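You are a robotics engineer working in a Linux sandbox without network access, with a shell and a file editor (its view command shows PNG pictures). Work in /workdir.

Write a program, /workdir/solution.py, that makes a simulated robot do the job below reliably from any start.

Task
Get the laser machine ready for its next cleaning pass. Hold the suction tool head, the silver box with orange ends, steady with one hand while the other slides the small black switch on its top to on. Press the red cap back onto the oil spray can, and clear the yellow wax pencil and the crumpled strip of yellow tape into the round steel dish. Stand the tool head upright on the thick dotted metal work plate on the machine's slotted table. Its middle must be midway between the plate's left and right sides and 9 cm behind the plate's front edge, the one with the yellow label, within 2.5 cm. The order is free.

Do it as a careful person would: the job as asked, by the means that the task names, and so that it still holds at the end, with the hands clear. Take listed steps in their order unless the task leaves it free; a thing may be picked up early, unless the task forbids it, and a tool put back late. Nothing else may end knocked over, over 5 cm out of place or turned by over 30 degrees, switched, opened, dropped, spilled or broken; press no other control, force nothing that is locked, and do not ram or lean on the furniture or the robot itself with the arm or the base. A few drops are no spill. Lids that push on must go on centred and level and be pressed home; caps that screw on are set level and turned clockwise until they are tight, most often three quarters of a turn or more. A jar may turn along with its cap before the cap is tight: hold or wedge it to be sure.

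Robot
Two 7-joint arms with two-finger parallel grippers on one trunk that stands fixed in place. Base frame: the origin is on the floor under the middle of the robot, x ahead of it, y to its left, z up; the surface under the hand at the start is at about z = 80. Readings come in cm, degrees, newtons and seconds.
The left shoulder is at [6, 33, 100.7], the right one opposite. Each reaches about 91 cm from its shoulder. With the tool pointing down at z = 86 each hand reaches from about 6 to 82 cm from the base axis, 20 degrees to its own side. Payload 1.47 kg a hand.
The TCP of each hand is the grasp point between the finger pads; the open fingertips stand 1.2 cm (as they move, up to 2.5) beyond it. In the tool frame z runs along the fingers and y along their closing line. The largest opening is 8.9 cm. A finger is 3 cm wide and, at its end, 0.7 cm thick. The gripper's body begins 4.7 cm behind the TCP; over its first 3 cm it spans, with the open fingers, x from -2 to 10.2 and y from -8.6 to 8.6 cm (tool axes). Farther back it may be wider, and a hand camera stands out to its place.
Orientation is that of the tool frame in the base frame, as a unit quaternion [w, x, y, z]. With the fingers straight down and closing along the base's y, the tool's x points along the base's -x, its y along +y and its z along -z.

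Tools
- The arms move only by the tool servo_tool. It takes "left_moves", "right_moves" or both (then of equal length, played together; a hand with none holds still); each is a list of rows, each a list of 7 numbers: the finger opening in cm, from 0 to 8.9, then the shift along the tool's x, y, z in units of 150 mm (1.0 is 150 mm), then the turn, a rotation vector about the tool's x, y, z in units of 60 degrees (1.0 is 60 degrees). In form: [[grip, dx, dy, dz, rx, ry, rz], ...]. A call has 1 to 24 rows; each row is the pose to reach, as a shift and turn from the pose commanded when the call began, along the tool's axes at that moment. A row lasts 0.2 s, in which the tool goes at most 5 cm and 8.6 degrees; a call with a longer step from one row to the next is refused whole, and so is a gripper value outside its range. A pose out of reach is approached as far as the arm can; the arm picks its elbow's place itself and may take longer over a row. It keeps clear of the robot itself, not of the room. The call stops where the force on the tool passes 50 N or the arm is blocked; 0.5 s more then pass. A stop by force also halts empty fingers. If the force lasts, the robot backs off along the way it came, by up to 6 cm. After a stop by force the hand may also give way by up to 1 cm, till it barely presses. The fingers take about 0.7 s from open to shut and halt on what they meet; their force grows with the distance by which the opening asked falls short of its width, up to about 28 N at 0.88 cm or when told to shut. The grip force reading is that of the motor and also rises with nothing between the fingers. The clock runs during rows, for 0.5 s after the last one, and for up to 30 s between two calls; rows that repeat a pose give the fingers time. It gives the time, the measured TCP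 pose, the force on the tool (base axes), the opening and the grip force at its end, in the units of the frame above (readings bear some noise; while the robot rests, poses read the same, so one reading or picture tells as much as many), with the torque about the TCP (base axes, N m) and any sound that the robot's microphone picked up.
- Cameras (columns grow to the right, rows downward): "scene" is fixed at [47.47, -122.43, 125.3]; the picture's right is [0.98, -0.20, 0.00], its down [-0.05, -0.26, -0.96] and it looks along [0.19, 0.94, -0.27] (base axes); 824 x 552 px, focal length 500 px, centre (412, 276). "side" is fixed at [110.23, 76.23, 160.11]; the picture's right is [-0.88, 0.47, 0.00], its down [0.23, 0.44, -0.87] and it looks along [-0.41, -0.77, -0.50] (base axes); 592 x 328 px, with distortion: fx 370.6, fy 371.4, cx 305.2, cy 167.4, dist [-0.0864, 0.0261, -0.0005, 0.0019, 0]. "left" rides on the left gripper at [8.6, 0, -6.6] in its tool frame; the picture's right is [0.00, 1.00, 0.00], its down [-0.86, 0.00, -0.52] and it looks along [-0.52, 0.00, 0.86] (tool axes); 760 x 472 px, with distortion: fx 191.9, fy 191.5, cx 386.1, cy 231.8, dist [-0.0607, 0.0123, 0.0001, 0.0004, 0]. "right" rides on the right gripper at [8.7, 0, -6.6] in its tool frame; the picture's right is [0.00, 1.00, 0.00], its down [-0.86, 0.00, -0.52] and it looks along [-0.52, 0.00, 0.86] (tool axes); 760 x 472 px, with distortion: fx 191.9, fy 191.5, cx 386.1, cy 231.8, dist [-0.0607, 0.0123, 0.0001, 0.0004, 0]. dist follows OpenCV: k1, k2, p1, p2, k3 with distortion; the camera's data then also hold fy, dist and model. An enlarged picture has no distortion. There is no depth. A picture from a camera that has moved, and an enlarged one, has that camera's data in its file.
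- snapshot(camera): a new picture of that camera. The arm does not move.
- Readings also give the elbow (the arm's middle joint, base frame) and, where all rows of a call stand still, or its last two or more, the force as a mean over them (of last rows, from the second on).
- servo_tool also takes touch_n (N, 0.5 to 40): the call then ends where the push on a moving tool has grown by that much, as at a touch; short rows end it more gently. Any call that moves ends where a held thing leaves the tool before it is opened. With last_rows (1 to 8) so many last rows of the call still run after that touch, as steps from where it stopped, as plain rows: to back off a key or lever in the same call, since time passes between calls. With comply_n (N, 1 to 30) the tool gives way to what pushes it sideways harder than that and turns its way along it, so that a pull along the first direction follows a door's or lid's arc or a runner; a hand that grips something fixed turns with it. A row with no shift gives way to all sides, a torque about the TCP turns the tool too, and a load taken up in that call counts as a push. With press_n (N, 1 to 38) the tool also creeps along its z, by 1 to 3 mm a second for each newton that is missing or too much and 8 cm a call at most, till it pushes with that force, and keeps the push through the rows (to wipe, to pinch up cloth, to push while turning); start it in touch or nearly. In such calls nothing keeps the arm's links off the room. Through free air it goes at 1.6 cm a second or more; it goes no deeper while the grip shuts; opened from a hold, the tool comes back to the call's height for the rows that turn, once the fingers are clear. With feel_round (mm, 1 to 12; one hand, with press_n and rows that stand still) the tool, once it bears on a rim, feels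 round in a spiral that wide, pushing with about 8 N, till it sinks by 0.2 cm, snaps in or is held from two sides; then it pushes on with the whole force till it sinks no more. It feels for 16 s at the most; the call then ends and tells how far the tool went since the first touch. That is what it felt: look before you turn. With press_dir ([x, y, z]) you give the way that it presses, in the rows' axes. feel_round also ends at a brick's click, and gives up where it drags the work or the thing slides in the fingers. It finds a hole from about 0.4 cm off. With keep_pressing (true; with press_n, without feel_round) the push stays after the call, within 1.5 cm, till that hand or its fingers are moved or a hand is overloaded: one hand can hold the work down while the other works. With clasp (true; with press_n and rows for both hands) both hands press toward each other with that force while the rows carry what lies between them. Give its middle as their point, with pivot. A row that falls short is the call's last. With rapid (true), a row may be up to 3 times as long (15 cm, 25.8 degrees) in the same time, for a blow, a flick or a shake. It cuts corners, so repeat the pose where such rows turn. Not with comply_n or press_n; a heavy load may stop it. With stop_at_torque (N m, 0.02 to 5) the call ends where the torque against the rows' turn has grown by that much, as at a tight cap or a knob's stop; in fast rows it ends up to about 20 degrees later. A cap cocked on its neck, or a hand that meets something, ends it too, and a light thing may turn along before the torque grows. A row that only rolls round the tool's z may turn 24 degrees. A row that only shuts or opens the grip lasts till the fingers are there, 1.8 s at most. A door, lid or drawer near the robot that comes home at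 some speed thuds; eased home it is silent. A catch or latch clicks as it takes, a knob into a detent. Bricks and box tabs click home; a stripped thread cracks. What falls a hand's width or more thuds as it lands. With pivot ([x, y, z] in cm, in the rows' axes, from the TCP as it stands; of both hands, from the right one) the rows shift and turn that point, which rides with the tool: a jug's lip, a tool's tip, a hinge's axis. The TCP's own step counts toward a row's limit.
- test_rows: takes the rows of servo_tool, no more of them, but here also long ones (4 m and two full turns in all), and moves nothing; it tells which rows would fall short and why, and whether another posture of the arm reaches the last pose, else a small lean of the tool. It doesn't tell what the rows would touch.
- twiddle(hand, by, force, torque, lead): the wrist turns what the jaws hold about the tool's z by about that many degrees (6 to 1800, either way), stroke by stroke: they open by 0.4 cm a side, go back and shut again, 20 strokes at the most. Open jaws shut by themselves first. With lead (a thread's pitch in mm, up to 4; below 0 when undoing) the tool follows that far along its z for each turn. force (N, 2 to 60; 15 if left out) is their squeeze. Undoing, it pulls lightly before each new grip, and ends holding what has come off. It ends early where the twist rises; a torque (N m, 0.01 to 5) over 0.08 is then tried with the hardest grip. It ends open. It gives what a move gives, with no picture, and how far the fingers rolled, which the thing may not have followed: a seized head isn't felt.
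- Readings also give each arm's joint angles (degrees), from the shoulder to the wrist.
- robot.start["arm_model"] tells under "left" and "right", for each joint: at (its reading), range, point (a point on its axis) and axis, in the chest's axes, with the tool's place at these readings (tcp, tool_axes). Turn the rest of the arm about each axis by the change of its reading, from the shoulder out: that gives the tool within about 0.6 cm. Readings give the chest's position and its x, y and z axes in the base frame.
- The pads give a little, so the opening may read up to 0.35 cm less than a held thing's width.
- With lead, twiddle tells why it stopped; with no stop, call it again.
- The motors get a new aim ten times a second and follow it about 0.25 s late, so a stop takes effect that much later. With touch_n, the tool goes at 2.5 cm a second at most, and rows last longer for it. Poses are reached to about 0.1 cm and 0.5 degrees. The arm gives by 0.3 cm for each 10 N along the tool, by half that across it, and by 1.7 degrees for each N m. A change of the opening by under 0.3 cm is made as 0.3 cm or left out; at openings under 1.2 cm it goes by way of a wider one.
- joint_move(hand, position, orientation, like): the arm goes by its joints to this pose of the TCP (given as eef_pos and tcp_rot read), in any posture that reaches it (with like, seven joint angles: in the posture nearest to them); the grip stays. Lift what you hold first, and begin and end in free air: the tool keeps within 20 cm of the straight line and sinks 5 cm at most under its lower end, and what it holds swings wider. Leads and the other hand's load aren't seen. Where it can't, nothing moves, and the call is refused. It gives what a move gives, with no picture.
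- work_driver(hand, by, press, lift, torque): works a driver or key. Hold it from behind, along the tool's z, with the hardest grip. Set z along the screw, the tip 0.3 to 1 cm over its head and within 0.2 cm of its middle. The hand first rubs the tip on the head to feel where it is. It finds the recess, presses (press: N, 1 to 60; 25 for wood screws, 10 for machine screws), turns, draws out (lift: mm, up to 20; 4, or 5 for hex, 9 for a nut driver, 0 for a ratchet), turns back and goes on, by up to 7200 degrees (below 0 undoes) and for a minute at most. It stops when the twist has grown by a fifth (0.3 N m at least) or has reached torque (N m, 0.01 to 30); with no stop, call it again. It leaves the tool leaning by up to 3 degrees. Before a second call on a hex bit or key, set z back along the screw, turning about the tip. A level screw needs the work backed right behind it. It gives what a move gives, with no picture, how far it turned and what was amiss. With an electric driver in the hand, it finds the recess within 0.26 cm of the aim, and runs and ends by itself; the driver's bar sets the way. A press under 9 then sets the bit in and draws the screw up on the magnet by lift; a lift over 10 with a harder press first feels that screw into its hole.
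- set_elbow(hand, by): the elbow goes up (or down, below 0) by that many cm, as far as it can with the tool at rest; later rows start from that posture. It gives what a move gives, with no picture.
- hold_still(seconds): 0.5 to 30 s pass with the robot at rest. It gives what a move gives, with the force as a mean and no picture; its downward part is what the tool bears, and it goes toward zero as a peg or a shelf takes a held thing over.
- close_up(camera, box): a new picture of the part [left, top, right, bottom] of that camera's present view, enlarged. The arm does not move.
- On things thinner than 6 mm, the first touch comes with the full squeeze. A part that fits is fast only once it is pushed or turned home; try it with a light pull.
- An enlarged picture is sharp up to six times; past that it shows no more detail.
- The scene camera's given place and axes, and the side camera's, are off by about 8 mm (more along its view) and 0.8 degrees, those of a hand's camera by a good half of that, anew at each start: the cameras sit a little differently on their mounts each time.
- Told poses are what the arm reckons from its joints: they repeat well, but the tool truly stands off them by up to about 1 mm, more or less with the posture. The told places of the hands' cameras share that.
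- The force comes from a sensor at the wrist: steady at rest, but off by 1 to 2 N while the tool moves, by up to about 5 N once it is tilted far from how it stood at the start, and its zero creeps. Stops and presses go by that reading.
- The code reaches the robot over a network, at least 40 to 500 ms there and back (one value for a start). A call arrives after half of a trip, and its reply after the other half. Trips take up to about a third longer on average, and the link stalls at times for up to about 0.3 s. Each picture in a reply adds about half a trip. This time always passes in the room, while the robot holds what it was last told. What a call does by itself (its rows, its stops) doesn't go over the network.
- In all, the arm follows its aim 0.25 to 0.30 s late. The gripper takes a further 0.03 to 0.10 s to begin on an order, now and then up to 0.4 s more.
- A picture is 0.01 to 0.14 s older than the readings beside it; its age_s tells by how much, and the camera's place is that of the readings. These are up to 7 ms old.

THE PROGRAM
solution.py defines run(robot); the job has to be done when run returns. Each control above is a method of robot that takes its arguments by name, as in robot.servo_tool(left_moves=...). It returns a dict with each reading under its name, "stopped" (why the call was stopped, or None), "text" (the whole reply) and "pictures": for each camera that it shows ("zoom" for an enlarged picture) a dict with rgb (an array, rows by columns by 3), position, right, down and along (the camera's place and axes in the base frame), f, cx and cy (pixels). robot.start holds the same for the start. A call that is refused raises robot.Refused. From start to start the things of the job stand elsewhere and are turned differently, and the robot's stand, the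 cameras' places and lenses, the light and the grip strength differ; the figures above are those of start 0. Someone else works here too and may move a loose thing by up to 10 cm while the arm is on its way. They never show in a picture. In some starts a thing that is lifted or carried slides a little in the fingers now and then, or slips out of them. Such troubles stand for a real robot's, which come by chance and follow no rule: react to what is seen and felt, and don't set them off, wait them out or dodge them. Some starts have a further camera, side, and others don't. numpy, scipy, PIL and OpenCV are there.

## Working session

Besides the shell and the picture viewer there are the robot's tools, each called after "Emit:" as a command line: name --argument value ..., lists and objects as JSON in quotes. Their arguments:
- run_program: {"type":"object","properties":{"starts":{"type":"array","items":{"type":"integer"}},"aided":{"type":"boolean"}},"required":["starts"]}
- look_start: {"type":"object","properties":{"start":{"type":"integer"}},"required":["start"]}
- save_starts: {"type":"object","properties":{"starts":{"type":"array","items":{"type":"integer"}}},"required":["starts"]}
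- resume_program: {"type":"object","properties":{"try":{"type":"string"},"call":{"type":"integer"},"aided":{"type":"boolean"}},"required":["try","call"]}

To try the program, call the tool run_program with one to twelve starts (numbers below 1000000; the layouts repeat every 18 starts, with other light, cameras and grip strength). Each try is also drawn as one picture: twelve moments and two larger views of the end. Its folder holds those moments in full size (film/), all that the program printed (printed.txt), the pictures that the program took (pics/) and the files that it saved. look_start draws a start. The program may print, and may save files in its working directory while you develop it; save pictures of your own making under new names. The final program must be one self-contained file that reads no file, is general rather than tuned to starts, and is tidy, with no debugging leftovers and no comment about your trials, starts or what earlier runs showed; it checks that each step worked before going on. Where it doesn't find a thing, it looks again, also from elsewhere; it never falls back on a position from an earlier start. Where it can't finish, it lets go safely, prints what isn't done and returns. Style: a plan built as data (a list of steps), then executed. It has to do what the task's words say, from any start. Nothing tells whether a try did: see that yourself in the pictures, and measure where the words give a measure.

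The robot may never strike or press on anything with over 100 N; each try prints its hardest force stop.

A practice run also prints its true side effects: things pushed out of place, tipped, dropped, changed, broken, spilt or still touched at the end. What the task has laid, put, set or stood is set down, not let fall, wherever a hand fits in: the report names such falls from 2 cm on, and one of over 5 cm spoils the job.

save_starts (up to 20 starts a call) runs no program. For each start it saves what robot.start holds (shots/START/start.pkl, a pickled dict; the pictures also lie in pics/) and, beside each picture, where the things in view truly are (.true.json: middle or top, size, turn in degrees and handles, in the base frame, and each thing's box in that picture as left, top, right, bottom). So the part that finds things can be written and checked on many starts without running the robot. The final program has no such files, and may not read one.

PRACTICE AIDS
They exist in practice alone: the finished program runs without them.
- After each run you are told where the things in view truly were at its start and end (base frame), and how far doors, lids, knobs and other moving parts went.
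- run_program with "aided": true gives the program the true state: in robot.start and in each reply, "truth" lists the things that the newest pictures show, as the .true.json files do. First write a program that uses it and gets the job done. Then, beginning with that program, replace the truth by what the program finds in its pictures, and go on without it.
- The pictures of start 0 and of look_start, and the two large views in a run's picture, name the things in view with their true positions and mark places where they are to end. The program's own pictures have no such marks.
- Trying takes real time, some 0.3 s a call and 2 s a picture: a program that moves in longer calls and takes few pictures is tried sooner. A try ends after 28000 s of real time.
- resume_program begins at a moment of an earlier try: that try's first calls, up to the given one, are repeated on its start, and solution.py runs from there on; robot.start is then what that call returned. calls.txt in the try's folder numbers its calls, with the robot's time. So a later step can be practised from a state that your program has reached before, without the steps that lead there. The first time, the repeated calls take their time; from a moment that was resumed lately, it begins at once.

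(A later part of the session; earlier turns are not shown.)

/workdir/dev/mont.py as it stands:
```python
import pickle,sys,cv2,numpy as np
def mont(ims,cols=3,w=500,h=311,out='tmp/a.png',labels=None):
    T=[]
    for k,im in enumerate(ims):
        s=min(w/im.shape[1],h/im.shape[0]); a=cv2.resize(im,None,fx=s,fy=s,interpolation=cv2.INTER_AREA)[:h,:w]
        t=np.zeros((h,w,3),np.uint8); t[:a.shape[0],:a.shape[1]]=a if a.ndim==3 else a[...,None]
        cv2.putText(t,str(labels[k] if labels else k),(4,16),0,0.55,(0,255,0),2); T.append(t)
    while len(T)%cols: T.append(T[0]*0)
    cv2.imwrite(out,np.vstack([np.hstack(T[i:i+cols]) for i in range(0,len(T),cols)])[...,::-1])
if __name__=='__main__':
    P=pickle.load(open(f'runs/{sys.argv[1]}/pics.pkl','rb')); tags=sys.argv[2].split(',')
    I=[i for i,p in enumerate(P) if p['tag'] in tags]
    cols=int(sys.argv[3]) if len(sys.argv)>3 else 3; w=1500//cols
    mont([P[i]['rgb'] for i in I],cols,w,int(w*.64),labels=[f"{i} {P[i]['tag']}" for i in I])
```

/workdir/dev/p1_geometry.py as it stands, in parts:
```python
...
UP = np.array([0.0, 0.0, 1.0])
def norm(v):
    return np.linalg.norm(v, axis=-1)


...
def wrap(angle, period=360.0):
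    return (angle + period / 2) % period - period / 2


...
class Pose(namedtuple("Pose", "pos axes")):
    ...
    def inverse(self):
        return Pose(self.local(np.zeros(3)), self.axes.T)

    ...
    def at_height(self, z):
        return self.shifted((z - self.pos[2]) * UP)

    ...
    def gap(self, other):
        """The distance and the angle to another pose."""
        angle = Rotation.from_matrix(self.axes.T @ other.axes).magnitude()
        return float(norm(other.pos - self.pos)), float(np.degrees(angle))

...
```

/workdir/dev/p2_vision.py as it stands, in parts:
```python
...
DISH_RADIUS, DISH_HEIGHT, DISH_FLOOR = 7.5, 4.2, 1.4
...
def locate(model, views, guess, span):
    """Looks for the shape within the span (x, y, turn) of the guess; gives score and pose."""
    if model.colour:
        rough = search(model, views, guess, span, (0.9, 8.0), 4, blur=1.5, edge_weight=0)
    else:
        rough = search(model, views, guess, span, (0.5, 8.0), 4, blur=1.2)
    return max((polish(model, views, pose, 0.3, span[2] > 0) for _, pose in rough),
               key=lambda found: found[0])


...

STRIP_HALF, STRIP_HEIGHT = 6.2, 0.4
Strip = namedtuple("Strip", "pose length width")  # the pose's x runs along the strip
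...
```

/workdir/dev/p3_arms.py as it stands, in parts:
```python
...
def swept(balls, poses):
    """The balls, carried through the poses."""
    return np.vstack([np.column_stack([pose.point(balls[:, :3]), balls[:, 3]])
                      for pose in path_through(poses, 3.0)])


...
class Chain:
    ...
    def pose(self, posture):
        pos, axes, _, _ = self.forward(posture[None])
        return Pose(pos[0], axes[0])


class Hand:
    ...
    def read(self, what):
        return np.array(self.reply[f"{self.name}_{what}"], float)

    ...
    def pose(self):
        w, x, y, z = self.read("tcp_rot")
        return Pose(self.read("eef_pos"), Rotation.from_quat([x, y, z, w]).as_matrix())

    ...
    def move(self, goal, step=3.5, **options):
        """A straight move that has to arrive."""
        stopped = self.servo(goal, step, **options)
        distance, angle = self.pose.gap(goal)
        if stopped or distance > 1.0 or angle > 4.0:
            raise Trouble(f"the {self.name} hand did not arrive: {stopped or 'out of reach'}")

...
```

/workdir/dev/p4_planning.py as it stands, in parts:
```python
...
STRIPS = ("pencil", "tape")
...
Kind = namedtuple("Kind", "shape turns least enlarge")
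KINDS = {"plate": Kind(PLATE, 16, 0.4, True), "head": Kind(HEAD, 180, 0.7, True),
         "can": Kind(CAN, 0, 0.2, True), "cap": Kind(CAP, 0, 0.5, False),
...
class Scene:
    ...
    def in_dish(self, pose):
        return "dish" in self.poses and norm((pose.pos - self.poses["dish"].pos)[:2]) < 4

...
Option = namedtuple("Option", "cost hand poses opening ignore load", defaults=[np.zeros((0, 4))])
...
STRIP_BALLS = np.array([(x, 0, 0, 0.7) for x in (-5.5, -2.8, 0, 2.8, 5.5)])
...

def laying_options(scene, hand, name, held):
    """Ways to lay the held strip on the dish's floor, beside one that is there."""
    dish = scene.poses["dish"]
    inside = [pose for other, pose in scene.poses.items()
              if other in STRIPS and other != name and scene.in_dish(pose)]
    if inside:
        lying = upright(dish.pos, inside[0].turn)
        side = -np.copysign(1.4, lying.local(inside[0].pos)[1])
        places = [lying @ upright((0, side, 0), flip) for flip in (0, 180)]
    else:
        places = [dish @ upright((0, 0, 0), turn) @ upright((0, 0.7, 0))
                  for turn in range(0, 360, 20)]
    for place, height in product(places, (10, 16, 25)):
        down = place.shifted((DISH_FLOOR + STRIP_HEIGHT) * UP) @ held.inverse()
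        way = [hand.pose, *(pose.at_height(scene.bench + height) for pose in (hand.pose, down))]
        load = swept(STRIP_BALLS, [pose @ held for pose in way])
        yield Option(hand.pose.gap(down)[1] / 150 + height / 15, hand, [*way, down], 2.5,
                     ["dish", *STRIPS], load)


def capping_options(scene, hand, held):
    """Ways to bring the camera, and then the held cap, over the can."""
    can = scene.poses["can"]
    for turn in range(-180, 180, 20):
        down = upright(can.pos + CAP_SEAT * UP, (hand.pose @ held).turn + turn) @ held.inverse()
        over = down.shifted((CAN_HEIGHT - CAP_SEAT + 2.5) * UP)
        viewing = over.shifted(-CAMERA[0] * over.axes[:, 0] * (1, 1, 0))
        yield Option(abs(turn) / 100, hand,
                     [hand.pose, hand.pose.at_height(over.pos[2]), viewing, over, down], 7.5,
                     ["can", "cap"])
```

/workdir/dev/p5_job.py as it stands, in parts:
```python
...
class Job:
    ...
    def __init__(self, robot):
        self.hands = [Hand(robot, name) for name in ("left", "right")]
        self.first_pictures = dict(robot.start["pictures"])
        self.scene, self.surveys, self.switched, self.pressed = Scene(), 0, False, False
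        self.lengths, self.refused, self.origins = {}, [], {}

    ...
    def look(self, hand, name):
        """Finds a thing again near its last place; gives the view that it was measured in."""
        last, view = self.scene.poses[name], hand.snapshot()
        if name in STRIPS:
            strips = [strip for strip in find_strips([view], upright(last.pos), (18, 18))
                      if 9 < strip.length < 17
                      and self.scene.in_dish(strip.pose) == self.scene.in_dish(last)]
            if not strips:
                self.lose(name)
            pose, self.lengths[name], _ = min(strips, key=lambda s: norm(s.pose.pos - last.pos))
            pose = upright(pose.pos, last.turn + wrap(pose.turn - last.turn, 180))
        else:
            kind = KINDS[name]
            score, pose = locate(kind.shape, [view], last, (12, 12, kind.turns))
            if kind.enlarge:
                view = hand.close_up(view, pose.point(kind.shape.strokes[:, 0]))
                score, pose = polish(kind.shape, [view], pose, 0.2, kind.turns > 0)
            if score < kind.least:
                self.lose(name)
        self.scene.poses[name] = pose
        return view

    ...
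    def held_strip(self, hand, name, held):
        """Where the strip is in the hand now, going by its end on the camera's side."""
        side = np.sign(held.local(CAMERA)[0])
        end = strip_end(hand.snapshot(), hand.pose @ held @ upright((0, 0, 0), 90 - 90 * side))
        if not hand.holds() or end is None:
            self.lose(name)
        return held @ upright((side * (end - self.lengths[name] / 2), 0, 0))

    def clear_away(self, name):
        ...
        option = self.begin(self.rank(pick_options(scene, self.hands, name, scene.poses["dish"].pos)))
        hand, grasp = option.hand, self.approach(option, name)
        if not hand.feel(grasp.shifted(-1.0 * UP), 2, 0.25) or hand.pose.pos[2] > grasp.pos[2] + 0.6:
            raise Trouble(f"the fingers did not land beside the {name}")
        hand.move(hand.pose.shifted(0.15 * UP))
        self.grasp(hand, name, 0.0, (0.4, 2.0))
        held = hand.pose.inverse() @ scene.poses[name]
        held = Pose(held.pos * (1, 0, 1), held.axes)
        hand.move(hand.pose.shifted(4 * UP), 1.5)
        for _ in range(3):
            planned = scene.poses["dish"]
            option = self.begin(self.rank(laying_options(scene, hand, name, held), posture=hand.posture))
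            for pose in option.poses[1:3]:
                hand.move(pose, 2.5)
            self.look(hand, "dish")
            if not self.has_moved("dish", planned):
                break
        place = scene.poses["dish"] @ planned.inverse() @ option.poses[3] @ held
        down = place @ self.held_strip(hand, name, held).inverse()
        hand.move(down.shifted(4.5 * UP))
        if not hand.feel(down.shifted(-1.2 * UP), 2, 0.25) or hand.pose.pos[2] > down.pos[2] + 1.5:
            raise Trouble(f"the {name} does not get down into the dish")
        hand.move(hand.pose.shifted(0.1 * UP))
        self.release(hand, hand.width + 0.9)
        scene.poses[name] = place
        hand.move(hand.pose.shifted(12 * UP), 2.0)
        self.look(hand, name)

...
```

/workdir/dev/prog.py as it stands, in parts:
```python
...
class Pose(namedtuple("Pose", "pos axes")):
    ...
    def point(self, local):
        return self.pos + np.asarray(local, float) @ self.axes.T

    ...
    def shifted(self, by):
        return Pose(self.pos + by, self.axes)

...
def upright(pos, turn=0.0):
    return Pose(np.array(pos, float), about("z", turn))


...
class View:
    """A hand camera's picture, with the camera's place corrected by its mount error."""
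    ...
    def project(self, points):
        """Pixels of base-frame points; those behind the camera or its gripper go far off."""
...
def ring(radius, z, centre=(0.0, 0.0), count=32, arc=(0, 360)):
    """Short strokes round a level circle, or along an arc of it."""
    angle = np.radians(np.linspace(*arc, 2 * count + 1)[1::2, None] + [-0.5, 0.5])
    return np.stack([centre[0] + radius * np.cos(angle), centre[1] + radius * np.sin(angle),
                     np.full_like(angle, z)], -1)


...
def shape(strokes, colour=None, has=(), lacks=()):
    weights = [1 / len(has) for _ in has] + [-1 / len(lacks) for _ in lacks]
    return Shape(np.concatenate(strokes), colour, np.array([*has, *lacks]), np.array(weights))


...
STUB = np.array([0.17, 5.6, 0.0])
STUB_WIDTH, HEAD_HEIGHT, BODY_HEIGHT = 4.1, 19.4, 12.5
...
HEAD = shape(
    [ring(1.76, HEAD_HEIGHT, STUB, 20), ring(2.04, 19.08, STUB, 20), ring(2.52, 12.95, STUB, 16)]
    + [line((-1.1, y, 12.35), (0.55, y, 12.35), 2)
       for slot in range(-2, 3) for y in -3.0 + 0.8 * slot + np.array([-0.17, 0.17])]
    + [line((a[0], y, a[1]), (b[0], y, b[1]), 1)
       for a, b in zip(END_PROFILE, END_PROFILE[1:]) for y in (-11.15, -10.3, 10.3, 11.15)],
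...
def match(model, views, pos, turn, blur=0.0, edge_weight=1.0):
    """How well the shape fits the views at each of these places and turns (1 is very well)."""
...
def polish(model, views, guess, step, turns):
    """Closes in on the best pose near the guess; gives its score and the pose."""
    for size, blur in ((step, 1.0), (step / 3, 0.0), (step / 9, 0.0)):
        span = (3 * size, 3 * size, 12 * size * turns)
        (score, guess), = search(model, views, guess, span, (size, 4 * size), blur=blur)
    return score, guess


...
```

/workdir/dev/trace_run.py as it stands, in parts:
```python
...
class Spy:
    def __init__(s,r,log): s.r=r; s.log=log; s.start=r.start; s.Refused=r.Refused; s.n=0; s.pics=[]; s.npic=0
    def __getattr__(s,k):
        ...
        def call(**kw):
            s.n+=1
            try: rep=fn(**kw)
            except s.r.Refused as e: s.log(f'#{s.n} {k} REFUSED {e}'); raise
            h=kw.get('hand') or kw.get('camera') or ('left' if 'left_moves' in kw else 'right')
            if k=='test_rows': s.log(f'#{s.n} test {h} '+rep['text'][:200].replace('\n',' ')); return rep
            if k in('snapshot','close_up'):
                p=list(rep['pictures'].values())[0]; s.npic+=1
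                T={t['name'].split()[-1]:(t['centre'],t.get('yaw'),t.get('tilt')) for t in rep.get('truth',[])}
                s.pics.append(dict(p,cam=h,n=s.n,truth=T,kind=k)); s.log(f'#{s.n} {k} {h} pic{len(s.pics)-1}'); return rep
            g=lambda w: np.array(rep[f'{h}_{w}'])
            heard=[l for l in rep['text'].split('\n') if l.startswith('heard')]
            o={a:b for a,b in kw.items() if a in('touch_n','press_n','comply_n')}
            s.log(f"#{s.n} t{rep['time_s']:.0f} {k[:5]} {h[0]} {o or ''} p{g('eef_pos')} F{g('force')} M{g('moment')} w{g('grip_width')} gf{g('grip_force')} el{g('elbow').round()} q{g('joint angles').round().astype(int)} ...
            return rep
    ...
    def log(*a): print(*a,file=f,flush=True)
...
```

View /workdir/runs/009_start0/film.png

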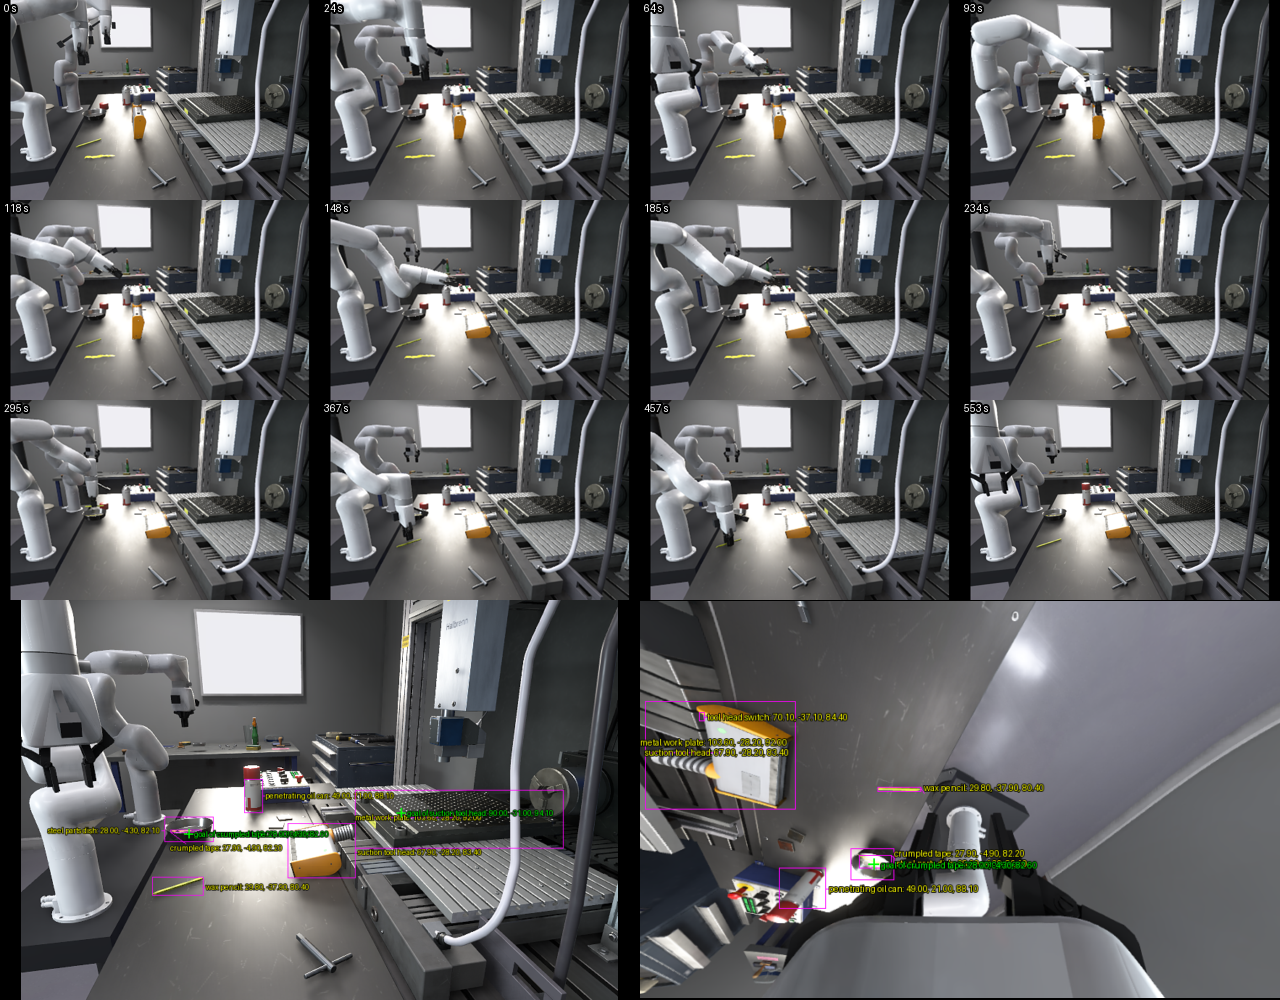

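```bash
cd /workdir && python - <<'E'
import sys; sys.path.insert(0,'dev')
from mont import *
ims=[cv2.imread(f)[...,::-1] for f in ['runs/010_start0/pics/094_zoom.png','runs/010_start0/pics/108_zoom.png']]
P=pickle.load(open('runs/009_start0/pics.pkl','rb'))
for i,p in enumerate(P):
    if 'head' in p['truth'] and 20<i<50: print(i,p['n'],p['cam'],p['kind'],p['truth']['head'])
mont(ims,2,700,470)
E
```

```text
21 70 right close_up ([54.1, -26.9, 89.7], -93.0, 0)
22 72 right snapshot ([54.1, -26.9, 89.7], -93.0, 0)
23 73 right close_up ([54.1, -26.9, 89.7], -93.0, 0)
24 75 right snapshot ([54.1, -26.9, 89.7], -93.0, 0)
25 76 right close_up ([54.1, -26.9, 89.7], -93.0, 0)
26 85 right snapshot ([67.9, -28.2, 83.4], -95.0, 76)
27 86 right close_up ([67.9, -28.2, 83.4], -95.0, 76)
28 92 right snapshot ([67.9, -28.2, 83.4], -95.0, 76)
29 93 right close_up ([67.9, -28.2, 83.4], -95.0, 76)
30 95 right snapshot ([67.9, -28.2, 83.4], -95.0, 76)
31 96 right close_up ([67.9, -28.2, 83.4], -95.0, 76)
32 98 right snapshot ([67.9, -28.2, 83.4], -95.0, 76)
33 99 right close_up ([67.9, -28.2, 83.4], -95.0, 76)
34 108 right snapshot ([67.9, -28.2, 83.4], -95.0, 76)
35 109 right close_up ([67.9, -28.2, 83.4], -95.0, 76)
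36 111 right snapshot ([67.9, -28.2, 83.4], -95.0, 76)
37 112 right close_up ([67.9, -28.2, 83.4], -95.0, 76)
38 114 right snapshot ([67.9, -28.2, 83.4], -95.0, 76)
39 115 right close_up ([67.9, -28.2, 83.4], -95.0, 76)
40 124 right snapshot ([67.9, -28.2, 83.4], -95.0, 76)
41 125 right close_up ([67.9, -28.2, 83.4], -95.0, 76)
42 127 right snapshot ([67.9, -28.2, 83.4], -95.0, 76)
43 128 right close_up ([67.9, -28.2, 83.4], -95.0, 76)
44 130 right snapshot ([67.9, -28.2, 83.4], -95.0, 76)
45 131 right close_up ([67.9, -28.2, 83.4], -95.0, 76)
46 139 right snapshot ([67.9, -28.2, 83.4], -95.0, 76)
47 141 right snapshot ([67.9, -28.2, 83.4], -95.0, 76)
48 149 right snapshot ([67.9, -28.2, 83.4], -95.0, 76)
49 150 right snapshot ([67.9, -28.2, 83.4], -95.0, 76)
```

View /workdir/tmp/a.png

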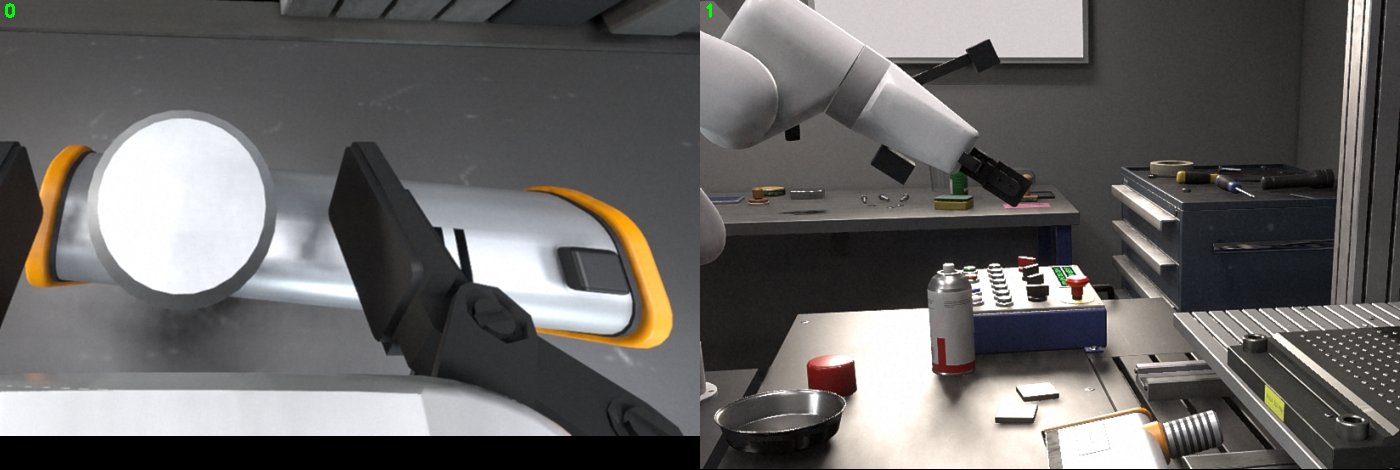

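```bash
cd /workdir && cat > tmp/t1.py <<'E'
import sys,pickle; sys.path.insert(0,'dev')
from prog import *
from mont import mont
np.set_printoptions(precision=2,suppress=True,linewidth=200)
P=pickle.load(open('runs/012_start1/pics.pkl','rb'))
m=np.r_[0.59,-0.35,0.61,np.radians([0.34,0.05,0.14])]
TOP=shape([ring(1.76, HEAD_HEIGHT, STUB, 20), ring(2.04, 19.08, STUB, 20)])
ims=[]
for p in P:
    if p['n'] in (35,38):
        v=View(p,m); g=upright((49.35,-16.42,80),0)
        print(p['n'],polish(TOP,[v],g,0.3,False),polish(TOP,[v],g.shifted((2,2,0)),0.3,False)[0],match(HEAD,[v],g.pos[None],np.zeros(1)))
        im=v.rgb.copy()
        for q in v.project(g.point(HEAD.strokes[:,0])): cv2.circle(im,tuple(q.round().astype(int).tolist()),1,(0,255,0),-1)
        ims.append(im)
mont(ims,2,700,435)
E
python tmp/t1.py
```

```text
35 (np.float64(0.7147657142570685), Pose(pos=array([ 49.35, -16.42,  80.  ]), axes=array([[1., 0., 0.],
       [0., 1., 0.],
       [0., 0., 1.]]))) 0.14990047521581523 [1.39]
38 (np.float64(0.7377086672942594), Pose(pos=array([ 49.35, -16.45,  80.  ]), axes=array([[1., 0., 0.],
       [0., 1., 0.],
       [0., 0., 1.]]))) 0.17264224660089367 [0.83]
```

View /workdir/tmp/a.png

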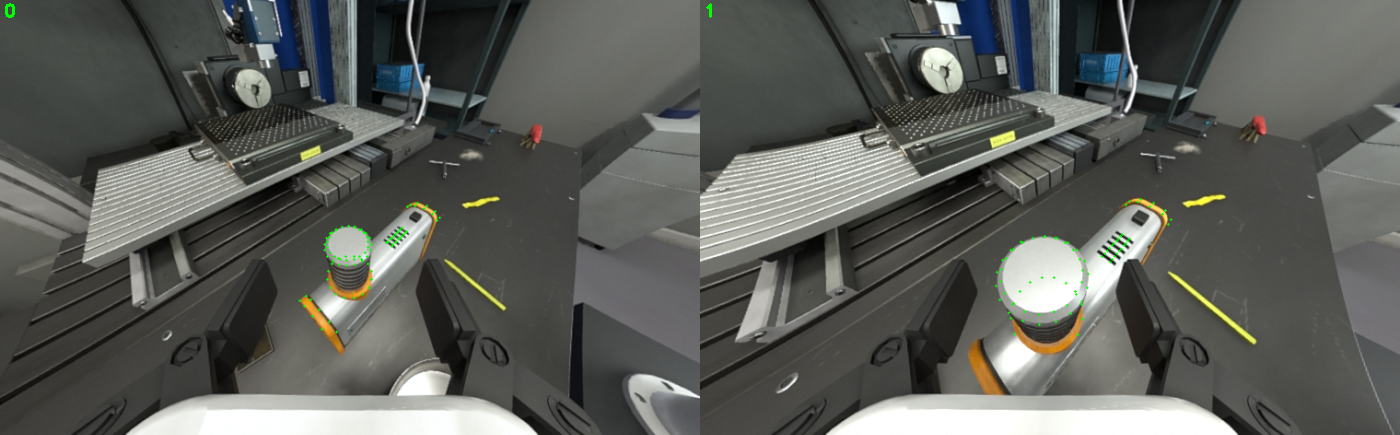

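```bash
cd /workdir && cat > dev/ed.py <<'E'
def sub(f,a,b):
    f='/workdir/dev/'+{'1':'p1_geometry.py','2':'p2_vision.py','3':'p3_arms.py','4':'p4_planning.py','5':'p5_job.py'}.get(str(f),str(f))
    s=open(f).read(); assert s.count(a)==1,(f,a,s.count(a)); open(f,'w').write(s.replace(a,b))
E
python - <<'E'
import sys; sys.path.insert(0,'dev')
from ed import sub
sub(2,'for _, pose in rough),','for _, pose in [*rough, (0, guess)]),')
sub(4,'Kind(HEAD, 180, 0.7, True)','Kind(HEAD, 180, 0.6, True)')
s=open('dev/p4_planning.py').read(); a=s.index('def laying_options'); b=s.index('def capping_options')
s=s[:a]+'''def laying_options(scene, hand, name, held):
    """Ways to lay the held strip in the middle of the dish, across one that is there."""
    inside = [pose.turn for other, pose in scene.poses.items()
              if other in STRIPS and other != name and scene.in_dish(pose)]
    for turn, height in product(range(0, 360, 20), (5.8, 10, 21)):
        place = upright(scene.poses["dish"].pos + (DISH_FLOOR + STRIP_HEIGHT) * UP, turn)
        down = place @ held.inverse()
        rise = scene.bench + height + down.pos[2] - place.pos[2]
        way = [hand.pose, hand.pose.at_height(rise), down.at_height(rise)]
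        load = swept(STRIP_BALLS, [pose @ held for pose in way])
        alongside = any(abs(wrap(turn - other, 180)) < 35 for other in inside)
        yield Option(hand.pose.gap(down)[1] / 150 + height / 10 + alongside, hand, [*way, down], 2.5,
                     ["dish", *STRIPS], load)


'''+s[b:]
open('dev/p4_planning.py','w').write(s)
sub(5,'pose, self.lengths[name], _ = min(strips, key=lambda s: norm(s.pose.pos - last.pos))','pose = min(strips, key=lambda strip: norm(strip.pose.pos - last.pos)).pose')
sub(5,'self.lengths[name] / 2','STRIP_HALF')
sub(5,'self.lengths, self.refused, self.origins = {}, [], {}','self.refused, self.origins = [], {}')
sub(5,'hand.move(hand.pose.shifted(4 * UP), 1.5)','hand.move(hand.pose.shifted(2 * UP), 1.5)')
sub(5,'hand.move(down.shifted(4.5 * UP))','hand.move(down.shifted(4.0 * UP))')
sub(5,'hand.pose.pos[2] > down.pos[2] + 1.5','hand.pose.pos[2] > down.pos[2] + 1.9')
sub('trace_run.py',"s.n=0; s.pics=[]","s.n=0; s.last={}; s.pics=[]")
sub('trace_run.py',"                s.pics.append(","""                for a,(c,yaw,tilt) in T.items():
                    if a in('head','can','pencil','tape','dish','lid'):
                        if a in s.last and (np.linalg.norm(np.subtract(c,s.last[a][0]))>0.9 or abs((tilt or 0)-(s.last[a][2] or 0))>4): s.log(f'   TRUTH {a} {c} yaw {yaw} tilt {tilt}')
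                        s.last[a]=(c,yaw,tilt)
                s.pics.append(""")
E
bash dev/build.sh
```

```text
(no output)
```

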